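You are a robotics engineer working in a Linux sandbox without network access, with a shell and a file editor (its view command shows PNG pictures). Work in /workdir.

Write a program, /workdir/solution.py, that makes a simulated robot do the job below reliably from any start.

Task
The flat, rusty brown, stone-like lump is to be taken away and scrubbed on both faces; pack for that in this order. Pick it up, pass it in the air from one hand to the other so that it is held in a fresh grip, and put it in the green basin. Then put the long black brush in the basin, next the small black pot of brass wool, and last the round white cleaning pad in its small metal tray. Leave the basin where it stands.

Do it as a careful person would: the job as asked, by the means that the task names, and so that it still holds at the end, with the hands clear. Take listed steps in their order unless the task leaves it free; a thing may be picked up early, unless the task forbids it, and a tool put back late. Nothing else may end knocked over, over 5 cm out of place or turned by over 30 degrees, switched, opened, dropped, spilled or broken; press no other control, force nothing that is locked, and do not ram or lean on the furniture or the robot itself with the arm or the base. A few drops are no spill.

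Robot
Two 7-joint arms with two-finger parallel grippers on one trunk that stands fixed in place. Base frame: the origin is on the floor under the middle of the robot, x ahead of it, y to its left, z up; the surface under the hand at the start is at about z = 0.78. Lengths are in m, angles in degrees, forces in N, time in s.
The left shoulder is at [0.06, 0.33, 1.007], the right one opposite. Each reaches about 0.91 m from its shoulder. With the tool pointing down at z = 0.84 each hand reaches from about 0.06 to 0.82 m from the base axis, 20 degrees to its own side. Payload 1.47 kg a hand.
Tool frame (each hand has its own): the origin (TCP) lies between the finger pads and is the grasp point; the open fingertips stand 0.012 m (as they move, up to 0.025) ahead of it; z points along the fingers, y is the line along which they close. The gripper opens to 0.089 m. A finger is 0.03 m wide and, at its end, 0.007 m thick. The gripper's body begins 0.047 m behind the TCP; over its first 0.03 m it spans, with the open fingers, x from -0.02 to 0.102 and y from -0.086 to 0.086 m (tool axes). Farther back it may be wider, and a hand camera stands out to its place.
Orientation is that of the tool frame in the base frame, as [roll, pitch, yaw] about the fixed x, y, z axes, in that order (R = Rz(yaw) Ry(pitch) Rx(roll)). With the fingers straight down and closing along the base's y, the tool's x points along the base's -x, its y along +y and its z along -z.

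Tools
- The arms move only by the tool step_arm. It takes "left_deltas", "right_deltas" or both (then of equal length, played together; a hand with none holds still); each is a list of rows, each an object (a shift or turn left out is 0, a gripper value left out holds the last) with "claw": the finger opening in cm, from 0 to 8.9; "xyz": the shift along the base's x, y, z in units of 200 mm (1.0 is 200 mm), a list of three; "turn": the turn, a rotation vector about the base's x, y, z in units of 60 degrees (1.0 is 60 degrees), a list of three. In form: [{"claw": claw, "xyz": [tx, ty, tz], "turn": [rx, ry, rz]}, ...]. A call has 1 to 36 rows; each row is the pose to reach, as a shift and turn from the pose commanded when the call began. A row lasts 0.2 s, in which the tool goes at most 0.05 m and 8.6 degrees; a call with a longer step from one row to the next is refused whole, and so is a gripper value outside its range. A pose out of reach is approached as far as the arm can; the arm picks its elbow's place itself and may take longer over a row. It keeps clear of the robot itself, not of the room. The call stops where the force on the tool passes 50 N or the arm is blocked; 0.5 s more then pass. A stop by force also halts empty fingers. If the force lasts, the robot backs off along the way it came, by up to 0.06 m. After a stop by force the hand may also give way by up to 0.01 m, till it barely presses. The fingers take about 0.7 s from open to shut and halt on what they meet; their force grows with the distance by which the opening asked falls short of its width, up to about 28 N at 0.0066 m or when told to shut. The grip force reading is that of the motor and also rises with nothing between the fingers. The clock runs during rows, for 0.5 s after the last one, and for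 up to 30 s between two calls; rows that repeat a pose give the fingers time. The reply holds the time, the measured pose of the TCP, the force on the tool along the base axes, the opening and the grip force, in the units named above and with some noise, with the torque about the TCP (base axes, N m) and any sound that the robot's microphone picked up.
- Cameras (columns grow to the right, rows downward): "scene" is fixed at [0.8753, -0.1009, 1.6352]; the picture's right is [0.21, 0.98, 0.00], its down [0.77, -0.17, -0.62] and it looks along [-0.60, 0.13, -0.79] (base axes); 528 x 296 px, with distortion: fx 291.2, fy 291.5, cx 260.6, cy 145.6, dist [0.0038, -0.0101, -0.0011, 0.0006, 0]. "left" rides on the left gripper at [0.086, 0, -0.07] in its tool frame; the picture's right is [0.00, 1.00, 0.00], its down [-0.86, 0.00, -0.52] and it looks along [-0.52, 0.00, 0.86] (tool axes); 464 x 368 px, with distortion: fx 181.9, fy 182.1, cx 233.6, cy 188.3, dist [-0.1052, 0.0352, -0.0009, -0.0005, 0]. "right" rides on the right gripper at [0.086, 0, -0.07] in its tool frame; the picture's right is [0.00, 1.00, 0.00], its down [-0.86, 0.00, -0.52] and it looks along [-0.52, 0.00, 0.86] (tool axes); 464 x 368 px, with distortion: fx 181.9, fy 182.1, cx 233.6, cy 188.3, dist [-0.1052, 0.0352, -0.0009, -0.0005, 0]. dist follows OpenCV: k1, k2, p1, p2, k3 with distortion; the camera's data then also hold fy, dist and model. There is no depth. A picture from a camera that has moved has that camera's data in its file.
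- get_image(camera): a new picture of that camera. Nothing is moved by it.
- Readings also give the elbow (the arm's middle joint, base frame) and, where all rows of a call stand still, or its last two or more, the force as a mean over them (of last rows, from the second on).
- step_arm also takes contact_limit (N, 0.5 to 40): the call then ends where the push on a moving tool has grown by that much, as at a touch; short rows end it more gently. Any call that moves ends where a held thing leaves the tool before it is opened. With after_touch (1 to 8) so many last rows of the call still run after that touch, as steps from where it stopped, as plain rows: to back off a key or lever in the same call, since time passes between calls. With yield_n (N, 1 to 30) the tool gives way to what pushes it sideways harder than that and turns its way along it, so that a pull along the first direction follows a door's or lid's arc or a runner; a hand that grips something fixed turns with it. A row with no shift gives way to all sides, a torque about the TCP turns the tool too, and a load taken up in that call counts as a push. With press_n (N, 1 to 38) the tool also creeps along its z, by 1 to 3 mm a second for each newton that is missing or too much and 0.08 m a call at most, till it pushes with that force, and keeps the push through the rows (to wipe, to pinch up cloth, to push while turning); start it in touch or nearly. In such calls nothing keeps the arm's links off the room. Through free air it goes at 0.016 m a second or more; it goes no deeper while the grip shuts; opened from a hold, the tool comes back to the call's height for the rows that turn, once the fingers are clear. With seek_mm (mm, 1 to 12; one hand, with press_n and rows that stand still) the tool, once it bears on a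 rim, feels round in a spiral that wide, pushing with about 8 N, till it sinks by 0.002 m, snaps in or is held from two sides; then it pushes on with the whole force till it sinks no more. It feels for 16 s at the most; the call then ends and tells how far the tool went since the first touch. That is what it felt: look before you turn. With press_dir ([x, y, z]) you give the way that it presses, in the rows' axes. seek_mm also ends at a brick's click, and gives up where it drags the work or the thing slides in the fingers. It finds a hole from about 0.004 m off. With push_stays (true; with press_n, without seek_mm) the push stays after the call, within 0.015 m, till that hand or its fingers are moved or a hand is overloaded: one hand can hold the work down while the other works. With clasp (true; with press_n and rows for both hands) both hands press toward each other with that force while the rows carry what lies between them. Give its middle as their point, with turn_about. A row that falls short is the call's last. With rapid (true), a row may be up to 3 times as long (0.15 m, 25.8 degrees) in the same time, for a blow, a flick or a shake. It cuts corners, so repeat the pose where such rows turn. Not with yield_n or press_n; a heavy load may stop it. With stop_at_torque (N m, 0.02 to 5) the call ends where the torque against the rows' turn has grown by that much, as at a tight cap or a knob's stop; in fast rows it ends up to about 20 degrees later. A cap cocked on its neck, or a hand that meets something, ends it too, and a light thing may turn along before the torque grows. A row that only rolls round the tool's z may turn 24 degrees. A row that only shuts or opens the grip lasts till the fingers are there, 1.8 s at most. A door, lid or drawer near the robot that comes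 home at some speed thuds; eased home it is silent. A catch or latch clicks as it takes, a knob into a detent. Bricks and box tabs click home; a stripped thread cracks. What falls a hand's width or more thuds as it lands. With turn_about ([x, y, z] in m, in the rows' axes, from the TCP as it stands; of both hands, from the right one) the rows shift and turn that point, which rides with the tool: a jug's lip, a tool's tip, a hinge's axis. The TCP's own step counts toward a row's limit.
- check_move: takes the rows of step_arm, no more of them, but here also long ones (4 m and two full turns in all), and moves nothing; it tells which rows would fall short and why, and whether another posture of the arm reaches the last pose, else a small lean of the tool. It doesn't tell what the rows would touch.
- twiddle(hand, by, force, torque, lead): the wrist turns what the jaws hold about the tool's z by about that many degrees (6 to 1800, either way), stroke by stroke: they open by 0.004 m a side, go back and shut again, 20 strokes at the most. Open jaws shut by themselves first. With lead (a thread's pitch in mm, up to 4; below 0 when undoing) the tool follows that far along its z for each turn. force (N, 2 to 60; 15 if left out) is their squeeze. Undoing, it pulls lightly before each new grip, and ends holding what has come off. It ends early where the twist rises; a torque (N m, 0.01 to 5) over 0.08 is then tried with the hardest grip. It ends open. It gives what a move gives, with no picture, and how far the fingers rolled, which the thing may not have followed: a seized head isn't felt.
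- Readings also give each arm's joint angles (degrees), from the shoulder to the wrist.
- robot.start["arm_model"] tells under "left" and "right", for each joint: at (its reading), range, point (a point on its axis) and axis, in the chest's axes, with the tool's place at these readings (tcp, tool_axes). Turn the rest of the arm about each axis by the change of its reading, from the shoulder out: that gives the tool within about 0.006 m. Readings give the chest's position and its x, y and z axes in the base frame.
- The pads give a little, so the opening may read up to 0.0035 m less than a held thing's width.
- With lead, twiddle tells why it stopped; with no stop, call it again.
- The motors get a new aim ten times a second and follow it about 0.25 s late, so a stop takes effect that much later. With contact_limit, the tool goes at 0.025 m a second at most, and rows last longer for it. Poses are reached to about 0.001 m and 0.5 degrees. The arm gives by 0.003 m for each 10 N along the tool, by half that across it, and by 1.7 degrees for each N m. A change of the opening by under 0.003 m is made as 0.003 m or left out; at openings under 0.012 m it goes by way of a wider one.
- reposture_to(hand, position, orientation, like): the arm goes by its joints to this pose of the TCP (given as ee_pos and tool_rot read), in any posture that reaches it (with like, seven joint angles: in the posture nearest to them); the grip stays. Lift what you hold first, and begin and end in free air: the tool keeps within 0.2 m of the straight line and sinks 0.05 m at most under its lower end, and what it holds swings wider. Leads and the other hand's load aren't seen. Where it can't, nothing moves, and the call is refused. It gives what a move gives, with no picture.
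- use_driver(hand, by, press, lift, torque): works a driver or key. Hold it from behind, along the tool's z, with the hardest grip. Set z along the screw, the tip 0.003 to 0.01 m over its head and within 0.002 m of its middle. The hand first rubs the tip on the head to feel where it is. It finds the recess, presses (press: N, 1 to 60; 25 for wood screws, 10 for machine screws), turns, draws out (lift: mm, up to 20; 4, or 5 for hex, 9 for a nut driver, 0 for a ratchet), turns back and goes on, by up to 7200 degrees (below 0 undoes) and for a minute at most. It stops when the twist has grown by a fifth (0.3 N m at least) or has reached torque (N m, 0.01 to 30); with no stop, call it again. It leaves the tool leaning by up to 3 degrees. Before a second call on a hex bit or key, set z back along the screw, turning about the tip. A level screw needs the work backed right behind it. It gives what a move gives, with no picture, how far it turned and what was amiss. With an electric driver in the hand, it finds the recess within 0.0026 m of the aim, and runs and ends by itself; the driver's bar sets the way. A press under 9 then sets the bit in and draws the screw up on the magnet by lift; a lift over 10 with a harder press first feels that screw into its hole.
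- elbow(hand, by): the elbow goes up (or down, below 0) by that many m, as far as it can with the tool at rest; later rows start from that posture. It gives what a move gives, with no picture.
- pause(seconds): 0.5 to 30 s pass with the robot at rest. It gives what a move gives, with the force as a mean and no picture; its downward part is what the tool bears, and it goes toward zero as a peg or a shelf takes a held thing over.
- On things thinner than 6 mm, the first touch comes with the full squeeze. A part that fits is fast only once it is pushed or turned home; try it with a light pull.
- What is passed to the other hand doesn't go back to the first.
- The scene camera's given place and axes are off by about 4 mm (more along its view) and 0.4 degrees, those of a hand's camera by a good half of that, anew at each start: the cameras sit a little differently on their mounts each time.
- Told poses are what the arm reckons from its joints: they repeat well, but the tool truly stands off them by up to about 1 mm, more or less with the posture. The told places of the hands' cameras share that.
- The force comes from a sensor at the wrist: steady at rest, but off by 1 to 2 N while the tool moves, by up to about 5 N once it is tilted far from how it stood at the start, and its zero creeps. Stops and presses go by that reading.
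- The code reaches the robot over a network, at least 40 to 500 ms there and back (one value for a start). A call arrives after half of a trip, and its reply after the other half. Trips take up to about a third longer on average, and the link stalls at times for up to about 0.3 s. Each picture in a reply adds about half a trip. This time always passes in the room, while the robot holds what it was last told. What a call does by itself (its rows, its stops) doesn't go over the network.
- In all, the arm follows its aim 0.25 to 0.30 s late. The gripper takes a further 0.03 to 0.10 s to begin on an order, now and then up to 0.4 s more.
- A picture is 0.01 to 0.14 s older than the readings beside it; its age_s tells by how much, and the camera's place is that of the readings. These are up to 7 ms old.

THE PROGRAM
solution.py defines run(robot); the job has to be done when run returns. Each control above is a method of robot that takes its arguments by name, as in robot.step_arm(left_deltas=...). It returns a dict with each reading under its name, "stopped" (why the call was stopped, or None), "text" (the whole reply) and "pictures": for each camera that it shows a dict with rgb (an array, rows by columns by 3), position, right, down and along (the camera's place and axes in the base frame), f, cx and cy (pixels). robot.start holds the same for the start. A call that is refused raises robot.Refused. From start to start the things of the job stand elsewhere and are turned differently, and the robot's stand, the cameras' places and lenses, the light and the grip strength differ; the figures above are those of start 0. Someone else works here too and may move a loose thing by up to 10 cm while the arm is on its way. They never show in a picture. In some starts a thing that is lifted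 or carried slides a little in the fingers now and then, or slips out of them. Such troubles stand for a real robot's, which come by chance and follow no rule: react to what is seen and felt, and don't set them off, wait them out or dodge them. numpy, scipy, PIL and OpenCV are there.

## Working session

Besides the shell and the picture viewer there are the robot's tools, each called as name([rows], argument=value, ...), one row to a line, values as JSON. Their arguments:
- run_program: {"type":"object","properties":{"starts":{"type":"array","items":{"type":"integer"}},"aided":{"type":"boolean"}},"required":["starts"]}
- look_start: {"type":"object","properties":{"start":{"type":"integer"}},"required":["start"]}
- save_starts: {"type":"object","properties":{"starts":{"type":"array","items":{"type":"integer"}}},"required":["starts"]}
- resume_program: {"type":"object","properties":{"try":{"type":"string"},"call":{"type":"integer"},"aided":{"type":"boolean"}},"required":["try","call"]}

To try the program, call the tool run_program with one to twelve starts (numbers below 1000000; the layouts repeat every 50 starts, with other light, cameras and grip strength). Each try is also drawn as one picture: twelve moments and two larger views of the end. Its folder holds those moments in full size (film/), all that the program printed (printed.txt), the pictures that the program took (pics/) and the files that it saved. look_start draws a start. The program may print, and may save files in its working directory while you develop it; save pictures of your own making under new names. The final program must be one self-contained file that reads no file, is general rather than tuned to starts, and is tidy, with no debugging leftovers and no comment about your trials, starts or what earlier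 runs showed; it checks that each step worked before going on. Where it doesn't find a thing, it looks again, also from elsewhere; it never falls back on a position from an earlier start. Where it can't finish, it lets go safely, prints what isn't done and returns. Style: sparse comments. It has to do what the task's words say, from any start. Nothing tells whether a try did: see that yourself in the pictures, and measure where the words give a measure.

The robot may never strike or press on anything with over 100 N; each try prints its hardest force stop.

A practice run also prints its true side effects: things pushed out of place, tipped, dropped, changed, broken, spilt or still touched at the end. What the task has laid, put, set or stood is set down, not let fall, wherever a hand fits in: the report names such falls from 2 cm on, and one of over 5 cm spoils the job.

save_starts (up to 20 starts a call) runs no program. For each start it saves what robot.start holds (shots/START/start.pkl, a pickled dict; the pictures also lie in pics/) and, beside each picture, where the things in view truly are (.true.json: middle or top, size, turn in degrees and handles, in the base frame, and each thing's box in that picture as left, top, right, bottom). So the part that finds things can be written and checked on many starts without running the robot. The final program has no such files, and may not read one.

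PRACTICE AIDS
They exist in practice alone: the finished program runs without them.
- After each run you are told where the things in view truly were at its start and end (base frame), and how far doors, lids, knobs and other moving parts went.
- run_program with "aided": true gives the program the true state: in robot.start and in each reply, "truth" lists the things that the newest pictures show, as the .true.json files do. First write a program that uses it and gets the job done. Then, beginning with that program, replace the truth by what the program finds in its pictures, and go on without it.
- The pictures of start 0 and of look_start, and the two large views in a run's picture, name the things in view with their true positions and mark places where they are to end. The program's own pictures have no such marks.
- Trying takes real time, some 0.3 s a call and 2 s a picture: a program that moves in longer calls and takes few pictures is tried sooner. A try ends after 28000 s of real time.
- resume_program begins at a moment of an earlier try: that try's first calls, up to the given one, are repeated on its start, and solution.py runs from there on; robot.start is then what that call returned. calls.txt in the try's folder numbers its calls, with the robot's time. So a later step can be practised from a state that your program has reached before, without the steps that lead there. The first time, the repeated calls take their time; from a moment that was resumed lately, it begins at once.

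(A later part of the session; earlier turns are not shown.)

```bash
cd /workdir; cat runs/016_start3/log.txt | cut -c1-250
```

```text
offsets [1.9, -0.8, 3.2] [2.8, -1.0, -4.4] tints [-0.019, -0.07] [0.017, -0.111] [-0.012, -0.096]
  unfold right [0.32, -0.471, 1.099, 0.095, 0.176, -28.2] [-28.0, -35.0, -0.4, 126.4, 0.0, 88.6, -0.1]
  unfold left [0.32, 0.47, 1.1, 0.135, -0.041, 28.2] [-27.9, -35.0, -0.4, 126.3, -0.1, 88.7, 0.0]
  pic 0 scene locate_basin call 3
  [4 11s] l [0.31, 0.14, 1.02] [0.0, 0.0, -37.0]  err [0.2, -0.6, -0.3] 0.2 w 0.0887 q [4.0, -37.0, 26.0, 137.0, 16.0, 77.0, -16.0] F [0.1, 0.0, 0.1]  
  pic 1 left study_basin call 5
  basin [0.342, 0.128] [2.0, -2.0] taken cm2 0.0
PACK rusty lump
PICK rusty lump
  pic 2 scene sightings call 6
  find rusty lump pic 2 score 0.92 [0.288, -0.238] ang 23 flip False ERR [-7.1, -1.9] yaw -1.9 tilt 0
  grip ('right', [0.29, -0.236, 0.799], [0.0, 0.0, 72.0])
  [7 16s] l [0.32, 0.47, 1.1] [0.0, 0.0, 28.0]  err [-0.4, 0.5, -0.2] 0.4 w 0.0887 q [-27.0, -35.0, -1.0, 126.0, -1.0, 89.0, 0.0] F [0.2, -0.4, -0.1]  
  [8 20s] r [0.29, -0.236, 0.935] [0.0, 0.0, 72.0]  err [-0.0, 0.1, 0.3] 0.4 w 0.0887 q [13.0, -46.0, 8.0, 159.0, 6.0, 66.0, -56.0] F [0.4, 0.0, -0.1]  
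  pic 3 right look_closely call 9
  find rusty lump pic 3 score 0.96 [0.295, -0.235] ang 385 flip False ERR [-0.0, 0.9] yaw -0.3 tilt 0
  grip ('right', [0.297, -0.233, 0.799], [0.0, 0.0, 74.0])
CLOSE_ON rusty lump
  [10 22s] r [0.297, -0.233, 0.935] [0.0, 0.0, 74.0]  err [-0.0, 0.2, 0.3] 0.2 w 0.0887 q [14.0, -44.0, 8.0, 158.0, 6.0, 65.0, -57.0] F [0.3, -0.1, 0.0]  
  [11 28s] r [0.297, -0.233, 0.839] [0.0, 0.0, 74.0] T err [-0.0, 0.0, 0.1] 0.2 w 0.0887 q [14.0, -32.0, 9.0, 169.0, 7.0, 43.0, -57.0] F [0.3, 0.2, -0.1] IN [-27.0, 45.0, 47.0] tilt 0 yaw -46 
  pic 4 right close_on call 12
  find rusty lump pic 4 score 0.96 [0.333, -0.268] ang 387 flip False ERR [0.0, 2.6] yaw -0.6 tilt 0
  [13 30s] r [0.297, -0.233, 0.935] [-0.0, 0.0, 74.0]  err [-0.3, -0.5, -0.2] 0.0 w 0.0887 q [14.0, -44.0, 7.0, 158.0, 5.0, 65.0, -57.0] F [0.0, -0.2, 0.0]  
  [14 32s] r [0.297, -0.233, 0.935] [0.0, 0.0, 74.0]  err [-0.1, 0.6, -0.4] 0.2 w 0.0887 q [15.0, -43.0, 7.0, 158.0, 5.0, 65.0, -57.0] F [-0.3, 0.1, 0.1]  
  pic 5 right look_closely call 15
  find rusty lump pic 5 score 0.96 [0.333, -0.269] ang 28 flip False ERR [-0.4, 1.7] yaw -0.0 tilt 0
  grip ('right', [0.335, -0.267, 0.799], [0.0, 0.0, 77.0])
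  [16 34s] r [0.335, -0.267, 0.935] [0.0, 0.0, 77.0]  err [0.4, -0.3, 0.0] 0.5 w 0.0887 q [11.0, -37.0, 2.0, 155.0, 1.0, 62.0, -65.0] F [-0.1, 0.3, 0.3]  
  pic 6 right look_closely call 17
  find rusty lump pic 6 score 0.96 [0.333, -0.27] ang 28 flip False ERR [0.3, 1.3] yaw -0.2 tilt 0
  grip ('right', [0.336, -0.267, 0.799], [0.0, 0.0, 77.0])
CLOSE_ON rusty lump
  [18 36s] r [0.336, -0.267, 0.935] [0.0, 0.0, 77.0]  err [-0.4, 0.1, 0.0] 0.3 w 0.0887 q [11.0, -37.0, 2.0, 155.0, 1.0, 62.0, -65.0] F [-0.1, 0.0, 0.0]  
  [19 42s] r [0.336, -0.267, 0.839] [0.0, 0.0, 77.0] T err [0.1, 0.2, -0.1] 0.2 w 0.0887 q [10.0, -25.0, 3.0, 164.0, 2.0, 41.0, -66.0] F [-0.1, 0.0, 0.1] IN [-5.0, -2.0, 47.0] tilt 0 yaw -49 
  pic 7 right close_on call 20
  find rusty lump pic 7 score 0.97 [0.333, -0.268] ang 388 flip False ERR [0.0, 2.9] yaw -0.3 tilt 0
  [21 44s] r [0.335, -0.266, 0.829] [0.0, 0.0, 77.0]  err [-0.2, 0.3, 0.1] 0.4 w 0.0887 q [11.0, -23.0, 3.0, 164.0, 2.0, 39.0, -65.0] F [0.0, -0.3, 0.2] IN [-6.0, -0.0, 37.0] tilt 0 yaw -49 
  [22 47s] r [0.335, -0.266, 0.799] [0.0, 0.0, 77.0] T err [0.4, -0.3, 0.1] 0.2 w 0.0887 q [10.0, -16.0, 3.0, 166.0, 2.0, 30.0, -65.0] F [0.2, 0.1, 0.1] IN [-6.0, -1.0, 7.0] tilt 0 yaw -49 
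  [23 48s] r [0.34, -0.267, 0.799] [-0.0, -0.0, 77.0]  err [-1.1, -0.2, -0.4] 0.1 w 0.0887 q [10.0, -16.0, 3.0, 166.0, 2.0, 30.0, -65.0] F [-2.7, -0.4, 0.7] IN [-5.0, -4.0, 7.0] tilt 0 yaw -49 
  squeeze right 0.0809 28.0 [-2.5, 1.6, 1.1] True
  [26 52s] r [0.338, -0.267, 0.829] [-0.0, 0.0, 77.0]  err [1.4, -0.7, -0.2] 0.4 w 0.0809 q [10.0, -22.0, 2.0, 164.0, 2.0, 38.0, -65.0] F [0.1, -0.1, -9.0] IN [-5.0, 0.0, 8.0] tilt 0 yaw -48 
  [27 55s] r [0.34, -0.268, 0.965] [0.0, 0.0, 77.0]  err [0.1, 0.4, 0.5] 0.1 w 0.0809 q [11.0, -38.0, 2.0, 150.0, 1.0, 67.0, -65.0] F [0.1, -0.2, -9.0] IN [-5.0, -1.0, 7.0] tilt 0 yaw -48 
PASS_OVER rusty lump
  [29 65s] r [0.322, -0.192, 0.95] [-0.0, 15.0, -90.0]  err [0.3, 0.3, -0.6] 0.2 w 0.0809 q [-19.0, -46.0, 32.0, 153.0, 39.0, 72.0, 80.0] F [0.1, 0.1, -8.6] IN [-6.0, -1.0, 8.0] tilt 15 yaw -49 
  [31 71s] l [0.325, -0.016, 1.028] [0.0, 0.0, 0.0]  err [-0.3, -0.2, 0.2] 0.3 w 0.0455 q [-16.0, -19.0, 61.0, 115.0, 17.0, 75.0, 39.0] F [0.1, -0.1, 0.1]  
  [32 75s] l [0.325, -0.016, 0.988] [-0.0, -75.0, 0.0]  err [0.0, -0.1, 0.2] 0.2 w 0.0455 q [8.0, -21.0, 20.0, 156.0, 104.0, 66.0, -45.0] F [-0.1, 0.4, 0.5]  
  [33 77s] l [0.325, -0.099, 0.966] [-0.0, -75.0, 0.0]  err [0.4, 0.3, 0.3] 0.2 w 0.0455 q [13.0, -7.0, 29.0, 146.0, 117.0, 55.0, -52.0] F [0.0, 0.5, 0.5] IN [-3.0, -1.0, 89.0] tilt 15 yaw -139 
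  pic 8 right pass_over call 34
  pic 9 left pass_over call 35
  held: shift [3.3, 0.7, -0.4] turn [-0.0, 2.5, -0.5] agree 0.95 ('ERR', [6.3, -1.6, -1.4], 15, 12)
  [36 79s] l [0.324, -0.106, 0.961] [-0.0, -78.0, -0.0]  err [-0.7, 0.2, -0.5] 0.2 w 0.0455 q [13.0, -4.0, 29.0, 146.0, 120.0, 57.0, -56.0] F [0.0, 0.2, 0.5] IN [-1.0, -1.0, 80.0] tilt 15 yaw -139 
  [37 83s] l [0.324, -0.174, 0.946] [-0.0, -78.0, -0.0] T err [0.1, 0.2, 0.5] 0.2 w 0.0455 q [18.0, 9.0, 33.0, 135.0, 126.0, 48.0, -63.0] F [-0.2, 0.2, 0.5] IN [-2.0, -2.0, 11.0] tilt 15 yaw -139 
  squeeze left 0.0235 27.7 [-0.2, 0.9, 0.5] True
  [41 88s] r [0.322, -0.207, 1.008] [-0.0, 15.0, -90.0]  err [-0.1, -0.1, -0.3] 0.0 w 0.0887 q [-21.0, -47.0, 26.0, 146.0, 34.0, 82.0, 81.0] F [0.2, 0.2, -0.4] IN [-5.0, -1.0, 69.0] tilt 13 yaw -49 
  [42 92s] r [0.32, -0.47, 1.1] [0.0, 0.0, -28.0]  err [0.5, 0.4, -0.1] 0.2 w 0.0887 q [-18.0, -35.0, -7.0, 126.0, -4.0, 89.0, 5.0] F [0.2, 0.2, -0.1]  
LAY_IN_BASIN rusty lump
  [43 93s] l [0.324, -0.174, 0.965] [-0.0, -77.0, -0.0]  err [-0.3, -0.3, 1.5] 0.0 w 0.0235 q [18.0, 6.0, 33.0, 135.0, 125.0, 47.0, -59.0] F [-0.1, 0.1, -8.3] IN [-1.0, -0.0, 11.0] tilt 13 yaw -139 
  [44 97s] l [0.342, 0.108, 0.965] [-0.0, -77.0, -0.0]  err [0.1, 0.3, 0.2] 0.3 w 0.0235 q [-6.0, -16.0, 4.0, 159.0, 82.0, 82.0, -52.0] F [-0.1, 0.2, -8.3] IN [-1.0, -1.0, 11.0] tilt 13 yaw -139 
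  [45 100s] l [0.342, 0.108, 0.98] [0.0, -48.0, 0.0]  err [0.1, 0.0, -0.1] 0.3 w 0.0235 q [-7.0, -34.0, 18.0, 154.0, 65.0, 69.0, -23.0] F [0.1, 0.2, -8.7] IN [-1.0, -1.0, 11.0] tilt 42 yaw -146 
  pic 10 left lay_in_basin call 46
  lay basin Find(score=0.1636795997619629, xy=array([0.342, 0.13 ]), angle=0.0, flipped=False)
  [47 102s] l [0.345, 0.077, 0.95] [0.0, -48.0, 0.0]  err [0.4, 0.5, -0.0] 0.3 w 0.0235 q [-4.0, -29.0, 24.0, 155.0, 72.0, 60.0, -25.0] F [0.5, 0.1, -8.6] IN [-2.0, -0.0, 11.0] tilt 42 yaw -146 
  [49 110s] l [0.345, 0.077, 0.809] [0.0, -48.0, 0.0] T err [0.1, 1.1, 7.1] 0.2 w 0.0235 q [-3.0, -2.0, 27.0, 156.0, 89.0, 43.0, -54.0] F [0.1, 0.6, -6.9] IN [-1.0, -0.0, 11.0] tilt 43 yaw -147 stopped in row 17 (left hand): the force on the tool cha
  [50 114s] l [0.345, 0.111, 0.832] [-0.0, -48.0, -0.0]  err [0.0, 0.0, 0.0] 0.0 w 0.0803 q [-6.0, -7.0, 23.0, 158.0, 81.0, 49.0, -51.0] F [0.2, 0.1, 0.3] IN [-1.0, -8.0, 45.0] tilt 0 yaw -140 
  [51 116s] l [0.345, 0.133, 0.852] [-0.0, -48.0, -0.0]  err [0.4, -0.5, -0.6] 0.0 w 0.0803 q [-8.0, -13.0, 20.0, 159.0, 75.0, 54.0, -48.0] F [0.2, 0.2, 0.0] IN [-1.0, -8.0, 74.0] tilt 0 yaw -140 
  [52 118s] l [0.346, 0.133, 0.935] [-0.0, -48.0, -0.0]  err [-1.0, -0.3, 0.2] 0.0 w 0.0803 q [-9.0, -28.0, 17.0, 157.0, 65.0, 66.0, -32.0] F [0.1, 0.2, 0.1]  
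  [53 122s] l [0.326, 0.14, 1.02] [0.0, 0.0, -36.0]  err [0.7, 0.7, -0.6] 0.1 w 0.0803 q [-10.0, -38.0, 35.0, 135.0, 21.0, 78.0, -21.0] F [0.3, -0.3, 0.0]  
  pic 11 left study_basin call 54
  basin [0.342, 0.128] [2.0, -2.0] taken cm2 52.0
PACK black brush
PICK black brush
  [55 125s] l [0.611, 0.082, 1.023] [20.0, -9.0, -24.0]  err [0.1, -0.9, 0.6] 0.4 w 0.0803 q [-20.0, 13.0, 49.0, 104.0, -15.0, 46.0, 10.0] F [0.4, 0.0, 0.0]  
  pic 12 left survey call 56
  find black brush pic 12 score 1.00 [0.62, -0.015] ang 94 flip False ERR [0.0, 0.0] yaw 0.0 tilt 0
  grip ('left', [0.62, -0.015, 0.806], [0.0, -0.0, -86.0])
  [57 129s] l [0.62, -0.015, 0.935] [0.0, -0.0, -86.0]  err [-0.5, 1.1, 0.3] 0.3 w 0.0803 q [5.0, 49.0, 48.0, 63.0, -35.0, 81.0, -39.0] F [0.3, -0.1, 0.1]  
  pic 13 left look_closely call 58
  find black brush pic 13 score 1.00 [0.62, -0.015] ang 94 flip False ERR [0.0, 0.0] yaw 0.0 tilt 0
  grip ('left', [0.621, -0.027, 0.806], [0.0, -0.0, -86.0])
CLOSE_ON black brush
  [60 132s] l [0.621, -0.027, 0.935] [0.0, -0.0, -86.0]  err [0.4, -0.4, 0.0] 0.3 w 0.0281 q [8.0, 51.0, 47.0, 59.0, -35.0, 83.0, -38.0] F [0.1, -0.1, 0.1]  
  [61 137s] l [0.621, -0.027, 0.846] [0.0, -0.0, -86.0] T err [-0.2, -0.5, -0.7] 0.2 w 0.0281 q [6.0, 56.0, 46.0, 68.0, -39.0, 72.0, -35.0] F [0.3, -0.2, 0.0] IN [-12.0, -0.0, 56.0] tilt 0 yaw -180 
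  pic 14 left close_on call 62
  find black brush pic 14 score 1.00 [0.62, -0.015] ang 94 flip False ERR [0.0, 0.0] yaw 0.0 tilt 0
  [63 139s] l [0.621, -0.027, 0.836] [0.0, 0.0, -86.0]  err [0.5, 0.5, 0.6] 0.2 w 0.0281 q [6.0, 56.0, 46.0, 69.0, -40.0, 71.0, -35.0] F [0.2, -0.3, 0.1] IN [-11.0, 1.0, 47.0] tilt 0 yaw -180 
  [64 142s] l [0.621, -0.027, 0.806] [0.0, 0.0, -86.0] T err [-0.4, -0.4, 0.2] 0.3 w 0.0281 q [6.0, 58.0, 45.0, 70.0, -40.0, 67.0, -34.0] F [0.3, -0.5, 0.9] IN [-12.0, -1.0, 17.0] tilt 0 yaw 180 
  squeeze left 0.0119 28.1 [1.6, 0.3, 2.7] True
  [67 146s] l [0.621, -0.027, 0.836] [0.0, -0.0, -86.0]  err [-0.2, 0.0, -0.4] 0.3 w 0.0119 q [6.0, 56.0, 46.0, 69.0, -38.0, 70.0, -35.0] F [0.2, -0.3, -0.2] IN [-12.0, 1.0, 17.0] tilt 0 yaw 180 
  [68 148s] l [0.621, -0.027, 0.935] [-0.0, -0.0, -86.0]  err [-0.5, -0.1, -0.2] 0.0 w 0.0119 q [8.0, 51.0, 47.0, 59.0, -34.0, 82.0, -38.0] F [0.3, -0.2, -0.1] IN [-13.0, 0.0, 17.0] tilt 0 yaw 180 
PUT_IN_BASIN black brush
  place [0.398, 0.14, 0.81] [0.0, 0.0, 94.0] rel [0.056, 0.0] room 0.006
  [70 159s] l [0.344, 0.108, 1.02] [0.0, 0.0, 94.0]  err [0.2, 0.1, -0.7] 0.3 w 0.0119 q [-13.0, -32.0, 41.0, 130.0, 20.0, 77.0, 113.0] F [0.2, -0.3, -0.1] IN [-11.0, 0.0, 16.0] tilt 0 yaw 180 
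  pic 15 left study_basin call 71
  basin [0.34, 0.132] [0.0, 2.0] taken cm2 52.04
  place [0.396, 0.144, 0.81] [0.0, 0.0, 95.0] rel [0.056, 0.0] room 0.006
  [72 163s] l [0.396, 0.144, 0.96] [0.0, 0.0, 95.0]  err [-0.8, 0.0, 0.2] 0.2 w 0.0119 q [-18.0, -23.0, 43.0, 134.0, 16.0, 64.0, 110.0] F [0.1, -0.4, 0.0] IN [-12.0, 0.0, 17.0] tilt 0 yaw -180 
  [73 169s] l [0.396, 0.144, 0.855] [0.0, 0.0, 95.0] T err [0.2, -0.4, -0.1] 0.5 w 0.0119 q [-21.0, -10.0, 50.0, 144.0, 11.0, 42.0, 115.0] F [0.2, -0.3, 0.2] IN [-11.0, 0.0, 17.0] tilt 0 yaw -180 
  [74 172s] l [0.396, 0.144, 0.802] [0.0, 0.0, 95.0] T err [0.4, -0.2, 7.6] 0.2 w 0.0119 q [-23.0, 1.0, 52.0, 146.0, -2.0, 33.0, 125.0] F [0.1, -0.3, 0.1] IN [-11.0, 0.0, 17.0] tilt 0 yaw 180 stopped in row 13 (left hand): the force on the tool chang
  [76 175s] l [0.395, 0.144, 0.85] [0.0, 0.0, 94.0]  err [0.1, -0.1, -0.3] 0.0 w 0.02 q [-21.0, -8.0, 51.0, 144.0, 9.0, 42.0, 117.0] F [0.2, -0.2, 0.0] IN [-12.0, 1.0, 56.0] tilt 0 yaw 180 
  [77 177s] l [0.396, 0.144, 0.935] [0.0, 0.0, 94.0]  err [0.0, 0.7, 0.9] 0.1 w 0.02 q [-18.0, -20.0, 44.0, 137.0, 16.0, 59.0, 111.0] F [0.2, -0.3, 0.0]  
  [78 179s] l [0.342, 0.112, 1.02] [0.0, 0.0, 95.0]  err [0.3, -0.4, -0.1] 0.2 w 0.02 q [-12.0, -32.0, 40.0, 130.0, 20.0, 77.0, 114.0] F [0.2, -0.4, -0.2]  
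  pic 16 left study_basin call 79
  basin [0.34, 0.13] [0.0, 0.0] taken cm2 71.96000000000001
PACK pot of brass wool
PICK pot of brass wool
  [80 185s] l [0.611, 0.082, 1.023] [20.0, -9.0, -24.0]  err [-0.3, 0.4, -0.3] 0.2 w 0.02 q [-7.0, 10.0, 34.0, 105.0, -8.0, 45.0, 5.0] F [0.2, -0.2, 0.3]  
  pic 17 left survey call 81
  find pot of brass wool pic 17 score 1.00 [0.54, 0.13] ang 0 flip False ERR [0.0, 0.0] yaw -90.0 tilt 0
  grip ('left', [0.54, 0.13, 0.812], [0.0, -0.0, -20.0])
  [82 188s] l [0.54, 0.13, 0.935] [0.0, -0.0, -20.0]  err [-0.3, -0.3, 0.2] 0.3 w 0.02 q [-7.0, 13.0, 32.0, 109.0, -8.0, 61.0, 8.0] F [0.3, -0.3, 0.3]  
  pic 18 left look_closely call 83
  find pot of brass wool pic 18 score 1.00 [0.54, 0.13] ang 0 flip False ERR [0.0, 0.0] yaw -90.0 tilt 0
  grip ('left', [0.54, 0.13, 0.812], [0.0, -0.0, -20.0])
CLOSE_ON pot of brass wool
  [85 191s] l [0.54, 0.13, 0.935] [0.0, -0.0, -20.0]  err [-0.3, -0.3, 0.2] 0.2 w 0.0856 q [-7.0, 13.0, 32.0, 109.0, -8.0, 60.0, 8.0] F [0.2, -0.3, 0.3]  
  [86 195s] l [0.54, 0.13, 0.852] [0.0, -0.0, -20.0] T err [0.3, 0.3, -0.4] 0.2 w 0.0856 q [-8.0, 20.0, 32.0, 114.0, -14.0, 49.0, 13.0] F [0.3, -0.1, 0.4] IN [-0.0, 0.0, 56.0] tilt 0 yaw 110 
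  pic 19 left close_on call 87
  find pot of brass wool pic 19 score 1.00 [0.54, 0.13] ang 0 flip False ERR [0.0, 0.0] yaw -90.0 tilt 0
  [88 197s] l [0.54, 0.13, 0.842] [0.0, 0.0, -20.0]  err [0.2, 0.0, -0.2] 0.3 w 0.0856 q [-7.0, 22.0, 32.0, 114.0, -15.0, 48.0, 13.0] F [0.3, -0.3, 0.3] IN [0.0, 0.0, 47.0] tilt 0 yaw 110 
  [89 200s] l [0.54, 0.13, 0.812] [0.0, 0.0, -20.0] T err [-0.1, 0.1, 0.2] 0.2 w 0.0856 q [-6.0, 25.0, 30.0, 116.0, -18.0, 44.0, 15.0] F [0.2, -0.3, 0.2] IN [0.0, 0.0, 17.0] tilt 0 yaw 110 
  squeeze left 0.0673 28.0 [0.2, -0.4, 0.2] True
  [92 204s] l [0.54, 0.13, 0.842] [0.0, -0.0, -20.0]  err [0.4, -0.4, -0.5] 0.0 w 0.0673 q [-7.0, 21.0, 31.0, 115.0, -15.0, 48.0, 13.0] F [0.2, -0.4, -1.5] IN [-0.0, -0.0, 17.0] tilt 0 yaw 110 
  [93 206s] l [0.54, 0.13, 0.935] [0.0, -0.0, -20.0]  err [-0.4, 0.4, 0.3] 0.0 w 0.0673 q [-8.0, 13.0, 34.0, 109.0, -8.0, 61.0, 9.0] F [0.3, -0.5, -1.4] IN [-0.0, -1.0, 17.0] tilt 0 yaw 110 
PUT_IN_BASIN pot of brass wool
  place [0.34, 0.178, 0.816] [0.0, -0.0, -26.0] rel [0.0, 0.048] room 0.014
  [94 211s] l [0.322, 0.139, 1.02] [0.0, -0.0, -26.0]  err [0.6, -0.0, -0.1] 0.4 w 0.0673 q [-2.0, -36.0, 30.0, 135.0, 17.0, 77.0, -6.0] F [0.4, -0.2, -1.5] IN [0.0, -0.0, 17.0] tilt 0 yaw 110 
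  pic 20 left study_basin call 95
  basin [0.34, 0.13] [0.0, 0.0] taken cm2 66.2
  place [0.34, 0.178, 0.816] [0.0, -0.0, -36.0] rel [0.0, 0.048] room 0.014
  [96 214s] l [0.34, 0.178, 0.96] [0.0, -0.0, -36.0]  err [-0.6, -0.0, -0.5] 0.2 w 0.0673 q [-1.0, -33.0, 26.0, 146.0, 15.0, 66.0, -21.0] F [0.1, -0.3, -1.2] IN [-1.0, -1.0, 17.0] tilt 0 yaw 109 
  [97 219s] l [0.34, 0.178, 0.861] [0.0, -0.0, -36.0] T err [0.3, 0.3, 0.6] 0.4 w 0.0673 q [-1.0, -23.0, 30.0, 156.0, 16.0, 45.0, -20.0] F [0.4, -0.2, -1.5] IN [-1.0, -0.0, 17.0] tilt 0 yaw 110 
  [98 222s] l [0.34, 0.178, 0.808] [0.0, -0.0, -36.0] T err [0.2, -0.1, 7.6] 0.2 w 0.0673 q [-2.0, -15.0, 33.0, 159.0, 14.0, 34.0, -18.0] F [0.5, -0.4, 0.0] IN [-0.0, 0.0, 17.0] tilt 0 yaw 110 stopped in row 13 (left hand): the force on the tool chan
  [100 225s] l [0.34, 0.178, 0.856] [0.0, -0.0, -36.0]  err [-0.3, 0.0, 0.4] 0.1 w 0.0751 q [-0.0, -22.0, 30.0, 156.0, 16.0, 44.0, -19.0] F [0.0, -0.1, 0.1] IN [-0.0, -0.0, 57.0] tilt 0 yaw 110 
  [101 227s] l [0.34, 0.178, 0.935] [0.0, -0.0, -36.0]  err [-0.1, -0.7, 0.5] 0.0 w 0.0751 q [1.0, -31.0, 26.0, 149.0, 15.0, 61.0, -20.0] F [0.2, -0.2, 0.0]  
  [102 229s] l [0.324, 0.142, 1.02] [0.0, 0.0, -36.0]  err [0.2, 0.5, -1.0] 0.2 w 0.0751 q [1.0, -34.0, 27.0, 136.0, 15.0, 76.0, -15.0] F [0.0, -0.3, 0.0]  
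  pic 21 left study_basin call 103
  basin [0.342, 0.128] [2.0, -2.0] taken cm2 106.92
PACK cleaning pad
PICK cleaning pad
  [104 232s] l [0.611, 0.082, 1.023] [20.0, -9.0, -24.0]  err [0.3, 0.4, 0.3] 0.2 w 0.0751 q [-5.0, 10.0, 32.0, 104.0, -8.0, 45.0, 5.0] F [0.3, -0.4, 0.1]  
  pic 22 left survey call 105
  find cleaning pad pic 22 score 1.00 [0.642, 0.141] ang 0 flip False ERR [0.0, 0.0] yaw 15.0 tilt 0
  grip ('left', [0.642, 0.141, 0.803], [0.0, -0.0, -40.0])
  [106 235s] l [0.642, 0.141, 0.935] [0.0, -0.0, -40.0]  err [-0.2, -0.2, -0.2] 0.1 w 0.0751 q [-3.0, 32.0, 28.0, 82.0, -16.0, 70.0, -13.0] F [0.2, -0.3, 0.4]  
  pic 23 left look_closely call 107
  find cleaning pad pic 23 score 1.00 [0.642, 0.141] ang 0 flip False ERR [0.0, 0.0] yaw 15.0 tilt 0
  grip ('left', [0.642, 0.141, 0.803], [0.0, -0.0, -50.0])
CLOSE_ON cleaning pad
  [109 238s] l [0.642, 0.141, 0.935] [0.0, -0.0, -50.0]  err [-0.3, -0.1, -0.2] 0.3 w 0.0705 q [-6.0, 33.0, 32.0, 82.0, -18.0, 70.0, -22.0] F [0.1, -0.4, 0.2]  
  [110 243s] l [0.642, 0.141, 0.843] [0.0, -0.0, -50.0] T err [0.1, -0.3, 0.6] 0.1 w 0.0705 q [-4.0, 38.0, 29.0, 89.0, -21.0, 58.0, -19.0] F [0.2, -0.3, 0.2] IN [-0.0, -0.0, 57.0] tilt 0 yaw 35 
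  pic 24 left close_on call 111
  find cleaning pad pic 24 score 1.00 [0.642, 0.141] ang 0 flip False ERR [0.0, 0.0] yaw 15.0 tilt 0
  [112 245s] l [0.642, 0.141, 0.833] [0.0, 0.0, -50.0]  err [0.5, 0.5, -0.1] 0.4 w 0.0705 q [-4.0, 39.0, 29.0, 90.0, -21.0, 57.0, -20.0] F [0.2, -0.2, 0.3] IN [0.0, 1.0, 46.0] tilt 0 yaw 35 
  [113 248s] l [0.642, 0.141, 0.803] [0.0, 0.0, -50.0] T err [0.1, 0.1, 0.1] 0.2 w 0.0705 q [-4.0, 41.0, 28.0, 91.0, -23.0, 54.0, -18.0] F [0.2, -0.3, 0.2] IN [0.0, 0.0, 16.0] tilt 0 yaw 35 
  squeeze left 0.0557 28.1 [0.1, -0.4, 0.2] True
  [116 252s] l [0.642, 0.141, 0.833] [0.0, -0.0, -50.0]  err [-0.5, -0.1, 0.2] 0.0 w 0.0557 q [-4.0, 39.0, 29.0, 90.0, -21.0, 57.0, -19.0] F [0.1, -0.4, -0.4] IN [-1.0, 0.0, 16.0] tilt 0 yaw 35 
  [117 254s] l [0.642, 0.141, 0.935] [0.0, -0.0, -50.0]  err [0.3, 0.2, -0.1] 0.0 w 0.0557 q [-4.0, 32.0, 30.0, 82.0, -17.0, 70.0, -22.0] F [-0.1, -0.3, -0.5] IN [-0.0, -0.0, 16.0] tilt 0 yaw 35 
PUT_IN_BASIN cleaning pad
  place [0.274, 0.14, 0.808] [0.0, 0.0, -6.0] rel [-0.068, 0.012] room 0.011
  [118 260s] l [0.322, 0.13, 1.02] [0.0, 0.0, -6.0]  err [-0.1, -0.2, 0.4] 0.2 w 0.0557 q [-4.0, -36.0, 33.0, 134.0, 18.0, 77.0, 14.0] F [0.0, -0.4, -0.3] IN [-0.0, -0.0, 15.0] tilt 0 yaw 34 
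  pic 25 left study_basin call 119
  basin [0.342, 0.13] [2.0, 0.0] taken cm2 109.76
  place [0.274, 0.142, 0.808] [0.0, 0.0, -5.0] rel [-0.068, 0.012] room 0.011
  [120 263s] l [0.274, 0.142, 0.96] [0.0, 0.0, -5.0]  err [-0.0, 0.3, -0.2] 0.4 w 0.0557 q [1.0, -46.0, 33.0, 150.0, 25.0, 72.0, 12.0] F [0.2, -0.4, -0.2] IN [-0.0, -1.0, 16.0] tilt 0 yaw 35 
  [121 269s] l [0.274, 0.142, 0.852] [0.0, 0.0, -5.0] T err [-0.0, -0.2, 0.2] 0.3 w 0.0557 q [0.0, -35.0, 44.0, 161.0, 31.0, 50.0, 12.0] F [-0.1, -0.4, -0.2] IN [-0.0, 0.0, 16.0] tilt 0 yaw 34 
  [122 272s] l [0.274, 0.142, 0.8] [0.0, 0.0, -5.0] T err [-0.0, 0.2, 7.1] 0.3 w 0.0557 q [-2.0, -25.0, 50.0, 164.0, 32.0, 37.0, 13.0] F [-0.2, 0.0, 1.0] IN [0.0, -1.0, 16.0] tilt 0 yaw 35 stopped in row 13 (left hand): the force on the tool changed 
  [124 275s] l [0.274, 0.142, 0.847] [-0.0, 0.0, -5.0]  err [-0.1, -0.3, 0.2] 0.1 w 0.0641 q [1.0, -33.0, 44.0, 162.0, 31.0, 48.0, 13.0] F [0.1, -0.4, 0.0] IN [0.0, -1.0, 56.0] tilt 0 yaw 35 
  [125 277s] l [0.274, 0.142, 0.935] [-0.0, 0.0, -5.0]  err [0.2, 0.4, -0.1] 0.1 w 0.0641 q [2.0, -44.0, 35.0, 153.0, 25.0, 68.0, 13.0] F [0.1, -0.3, 0.0]  
  [126 279s] l [0.322, 0.132, 1.02] [0.0, 0.0, -5.0]  err [0.1, -0.2, -0.4] 0.3 w 0.0641 q [-4.0, -36.0, 33.0, 135.0, 19.0, 77.0, 13.0] F [0.1, -0.4, 0.1]  
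  pic 26 left study_basin call 127
  basin [0.342, 0.13] [2.0, 0.0] taken cm2 136.96
  [128 282s] l [0.32, 0.47, 1.1] [0.0, 0.0, 28.0]  err [-0.3, 0.1, 0.3] 0.1 w 0.0641 q [-25.0, -35.0, -2.0, 126.0, -1.0, 89.0, 1.0] F [0.2, -0.4, -0.1]  
All four things are in the basin.
cpu 11 s pics 27 calls 128
```

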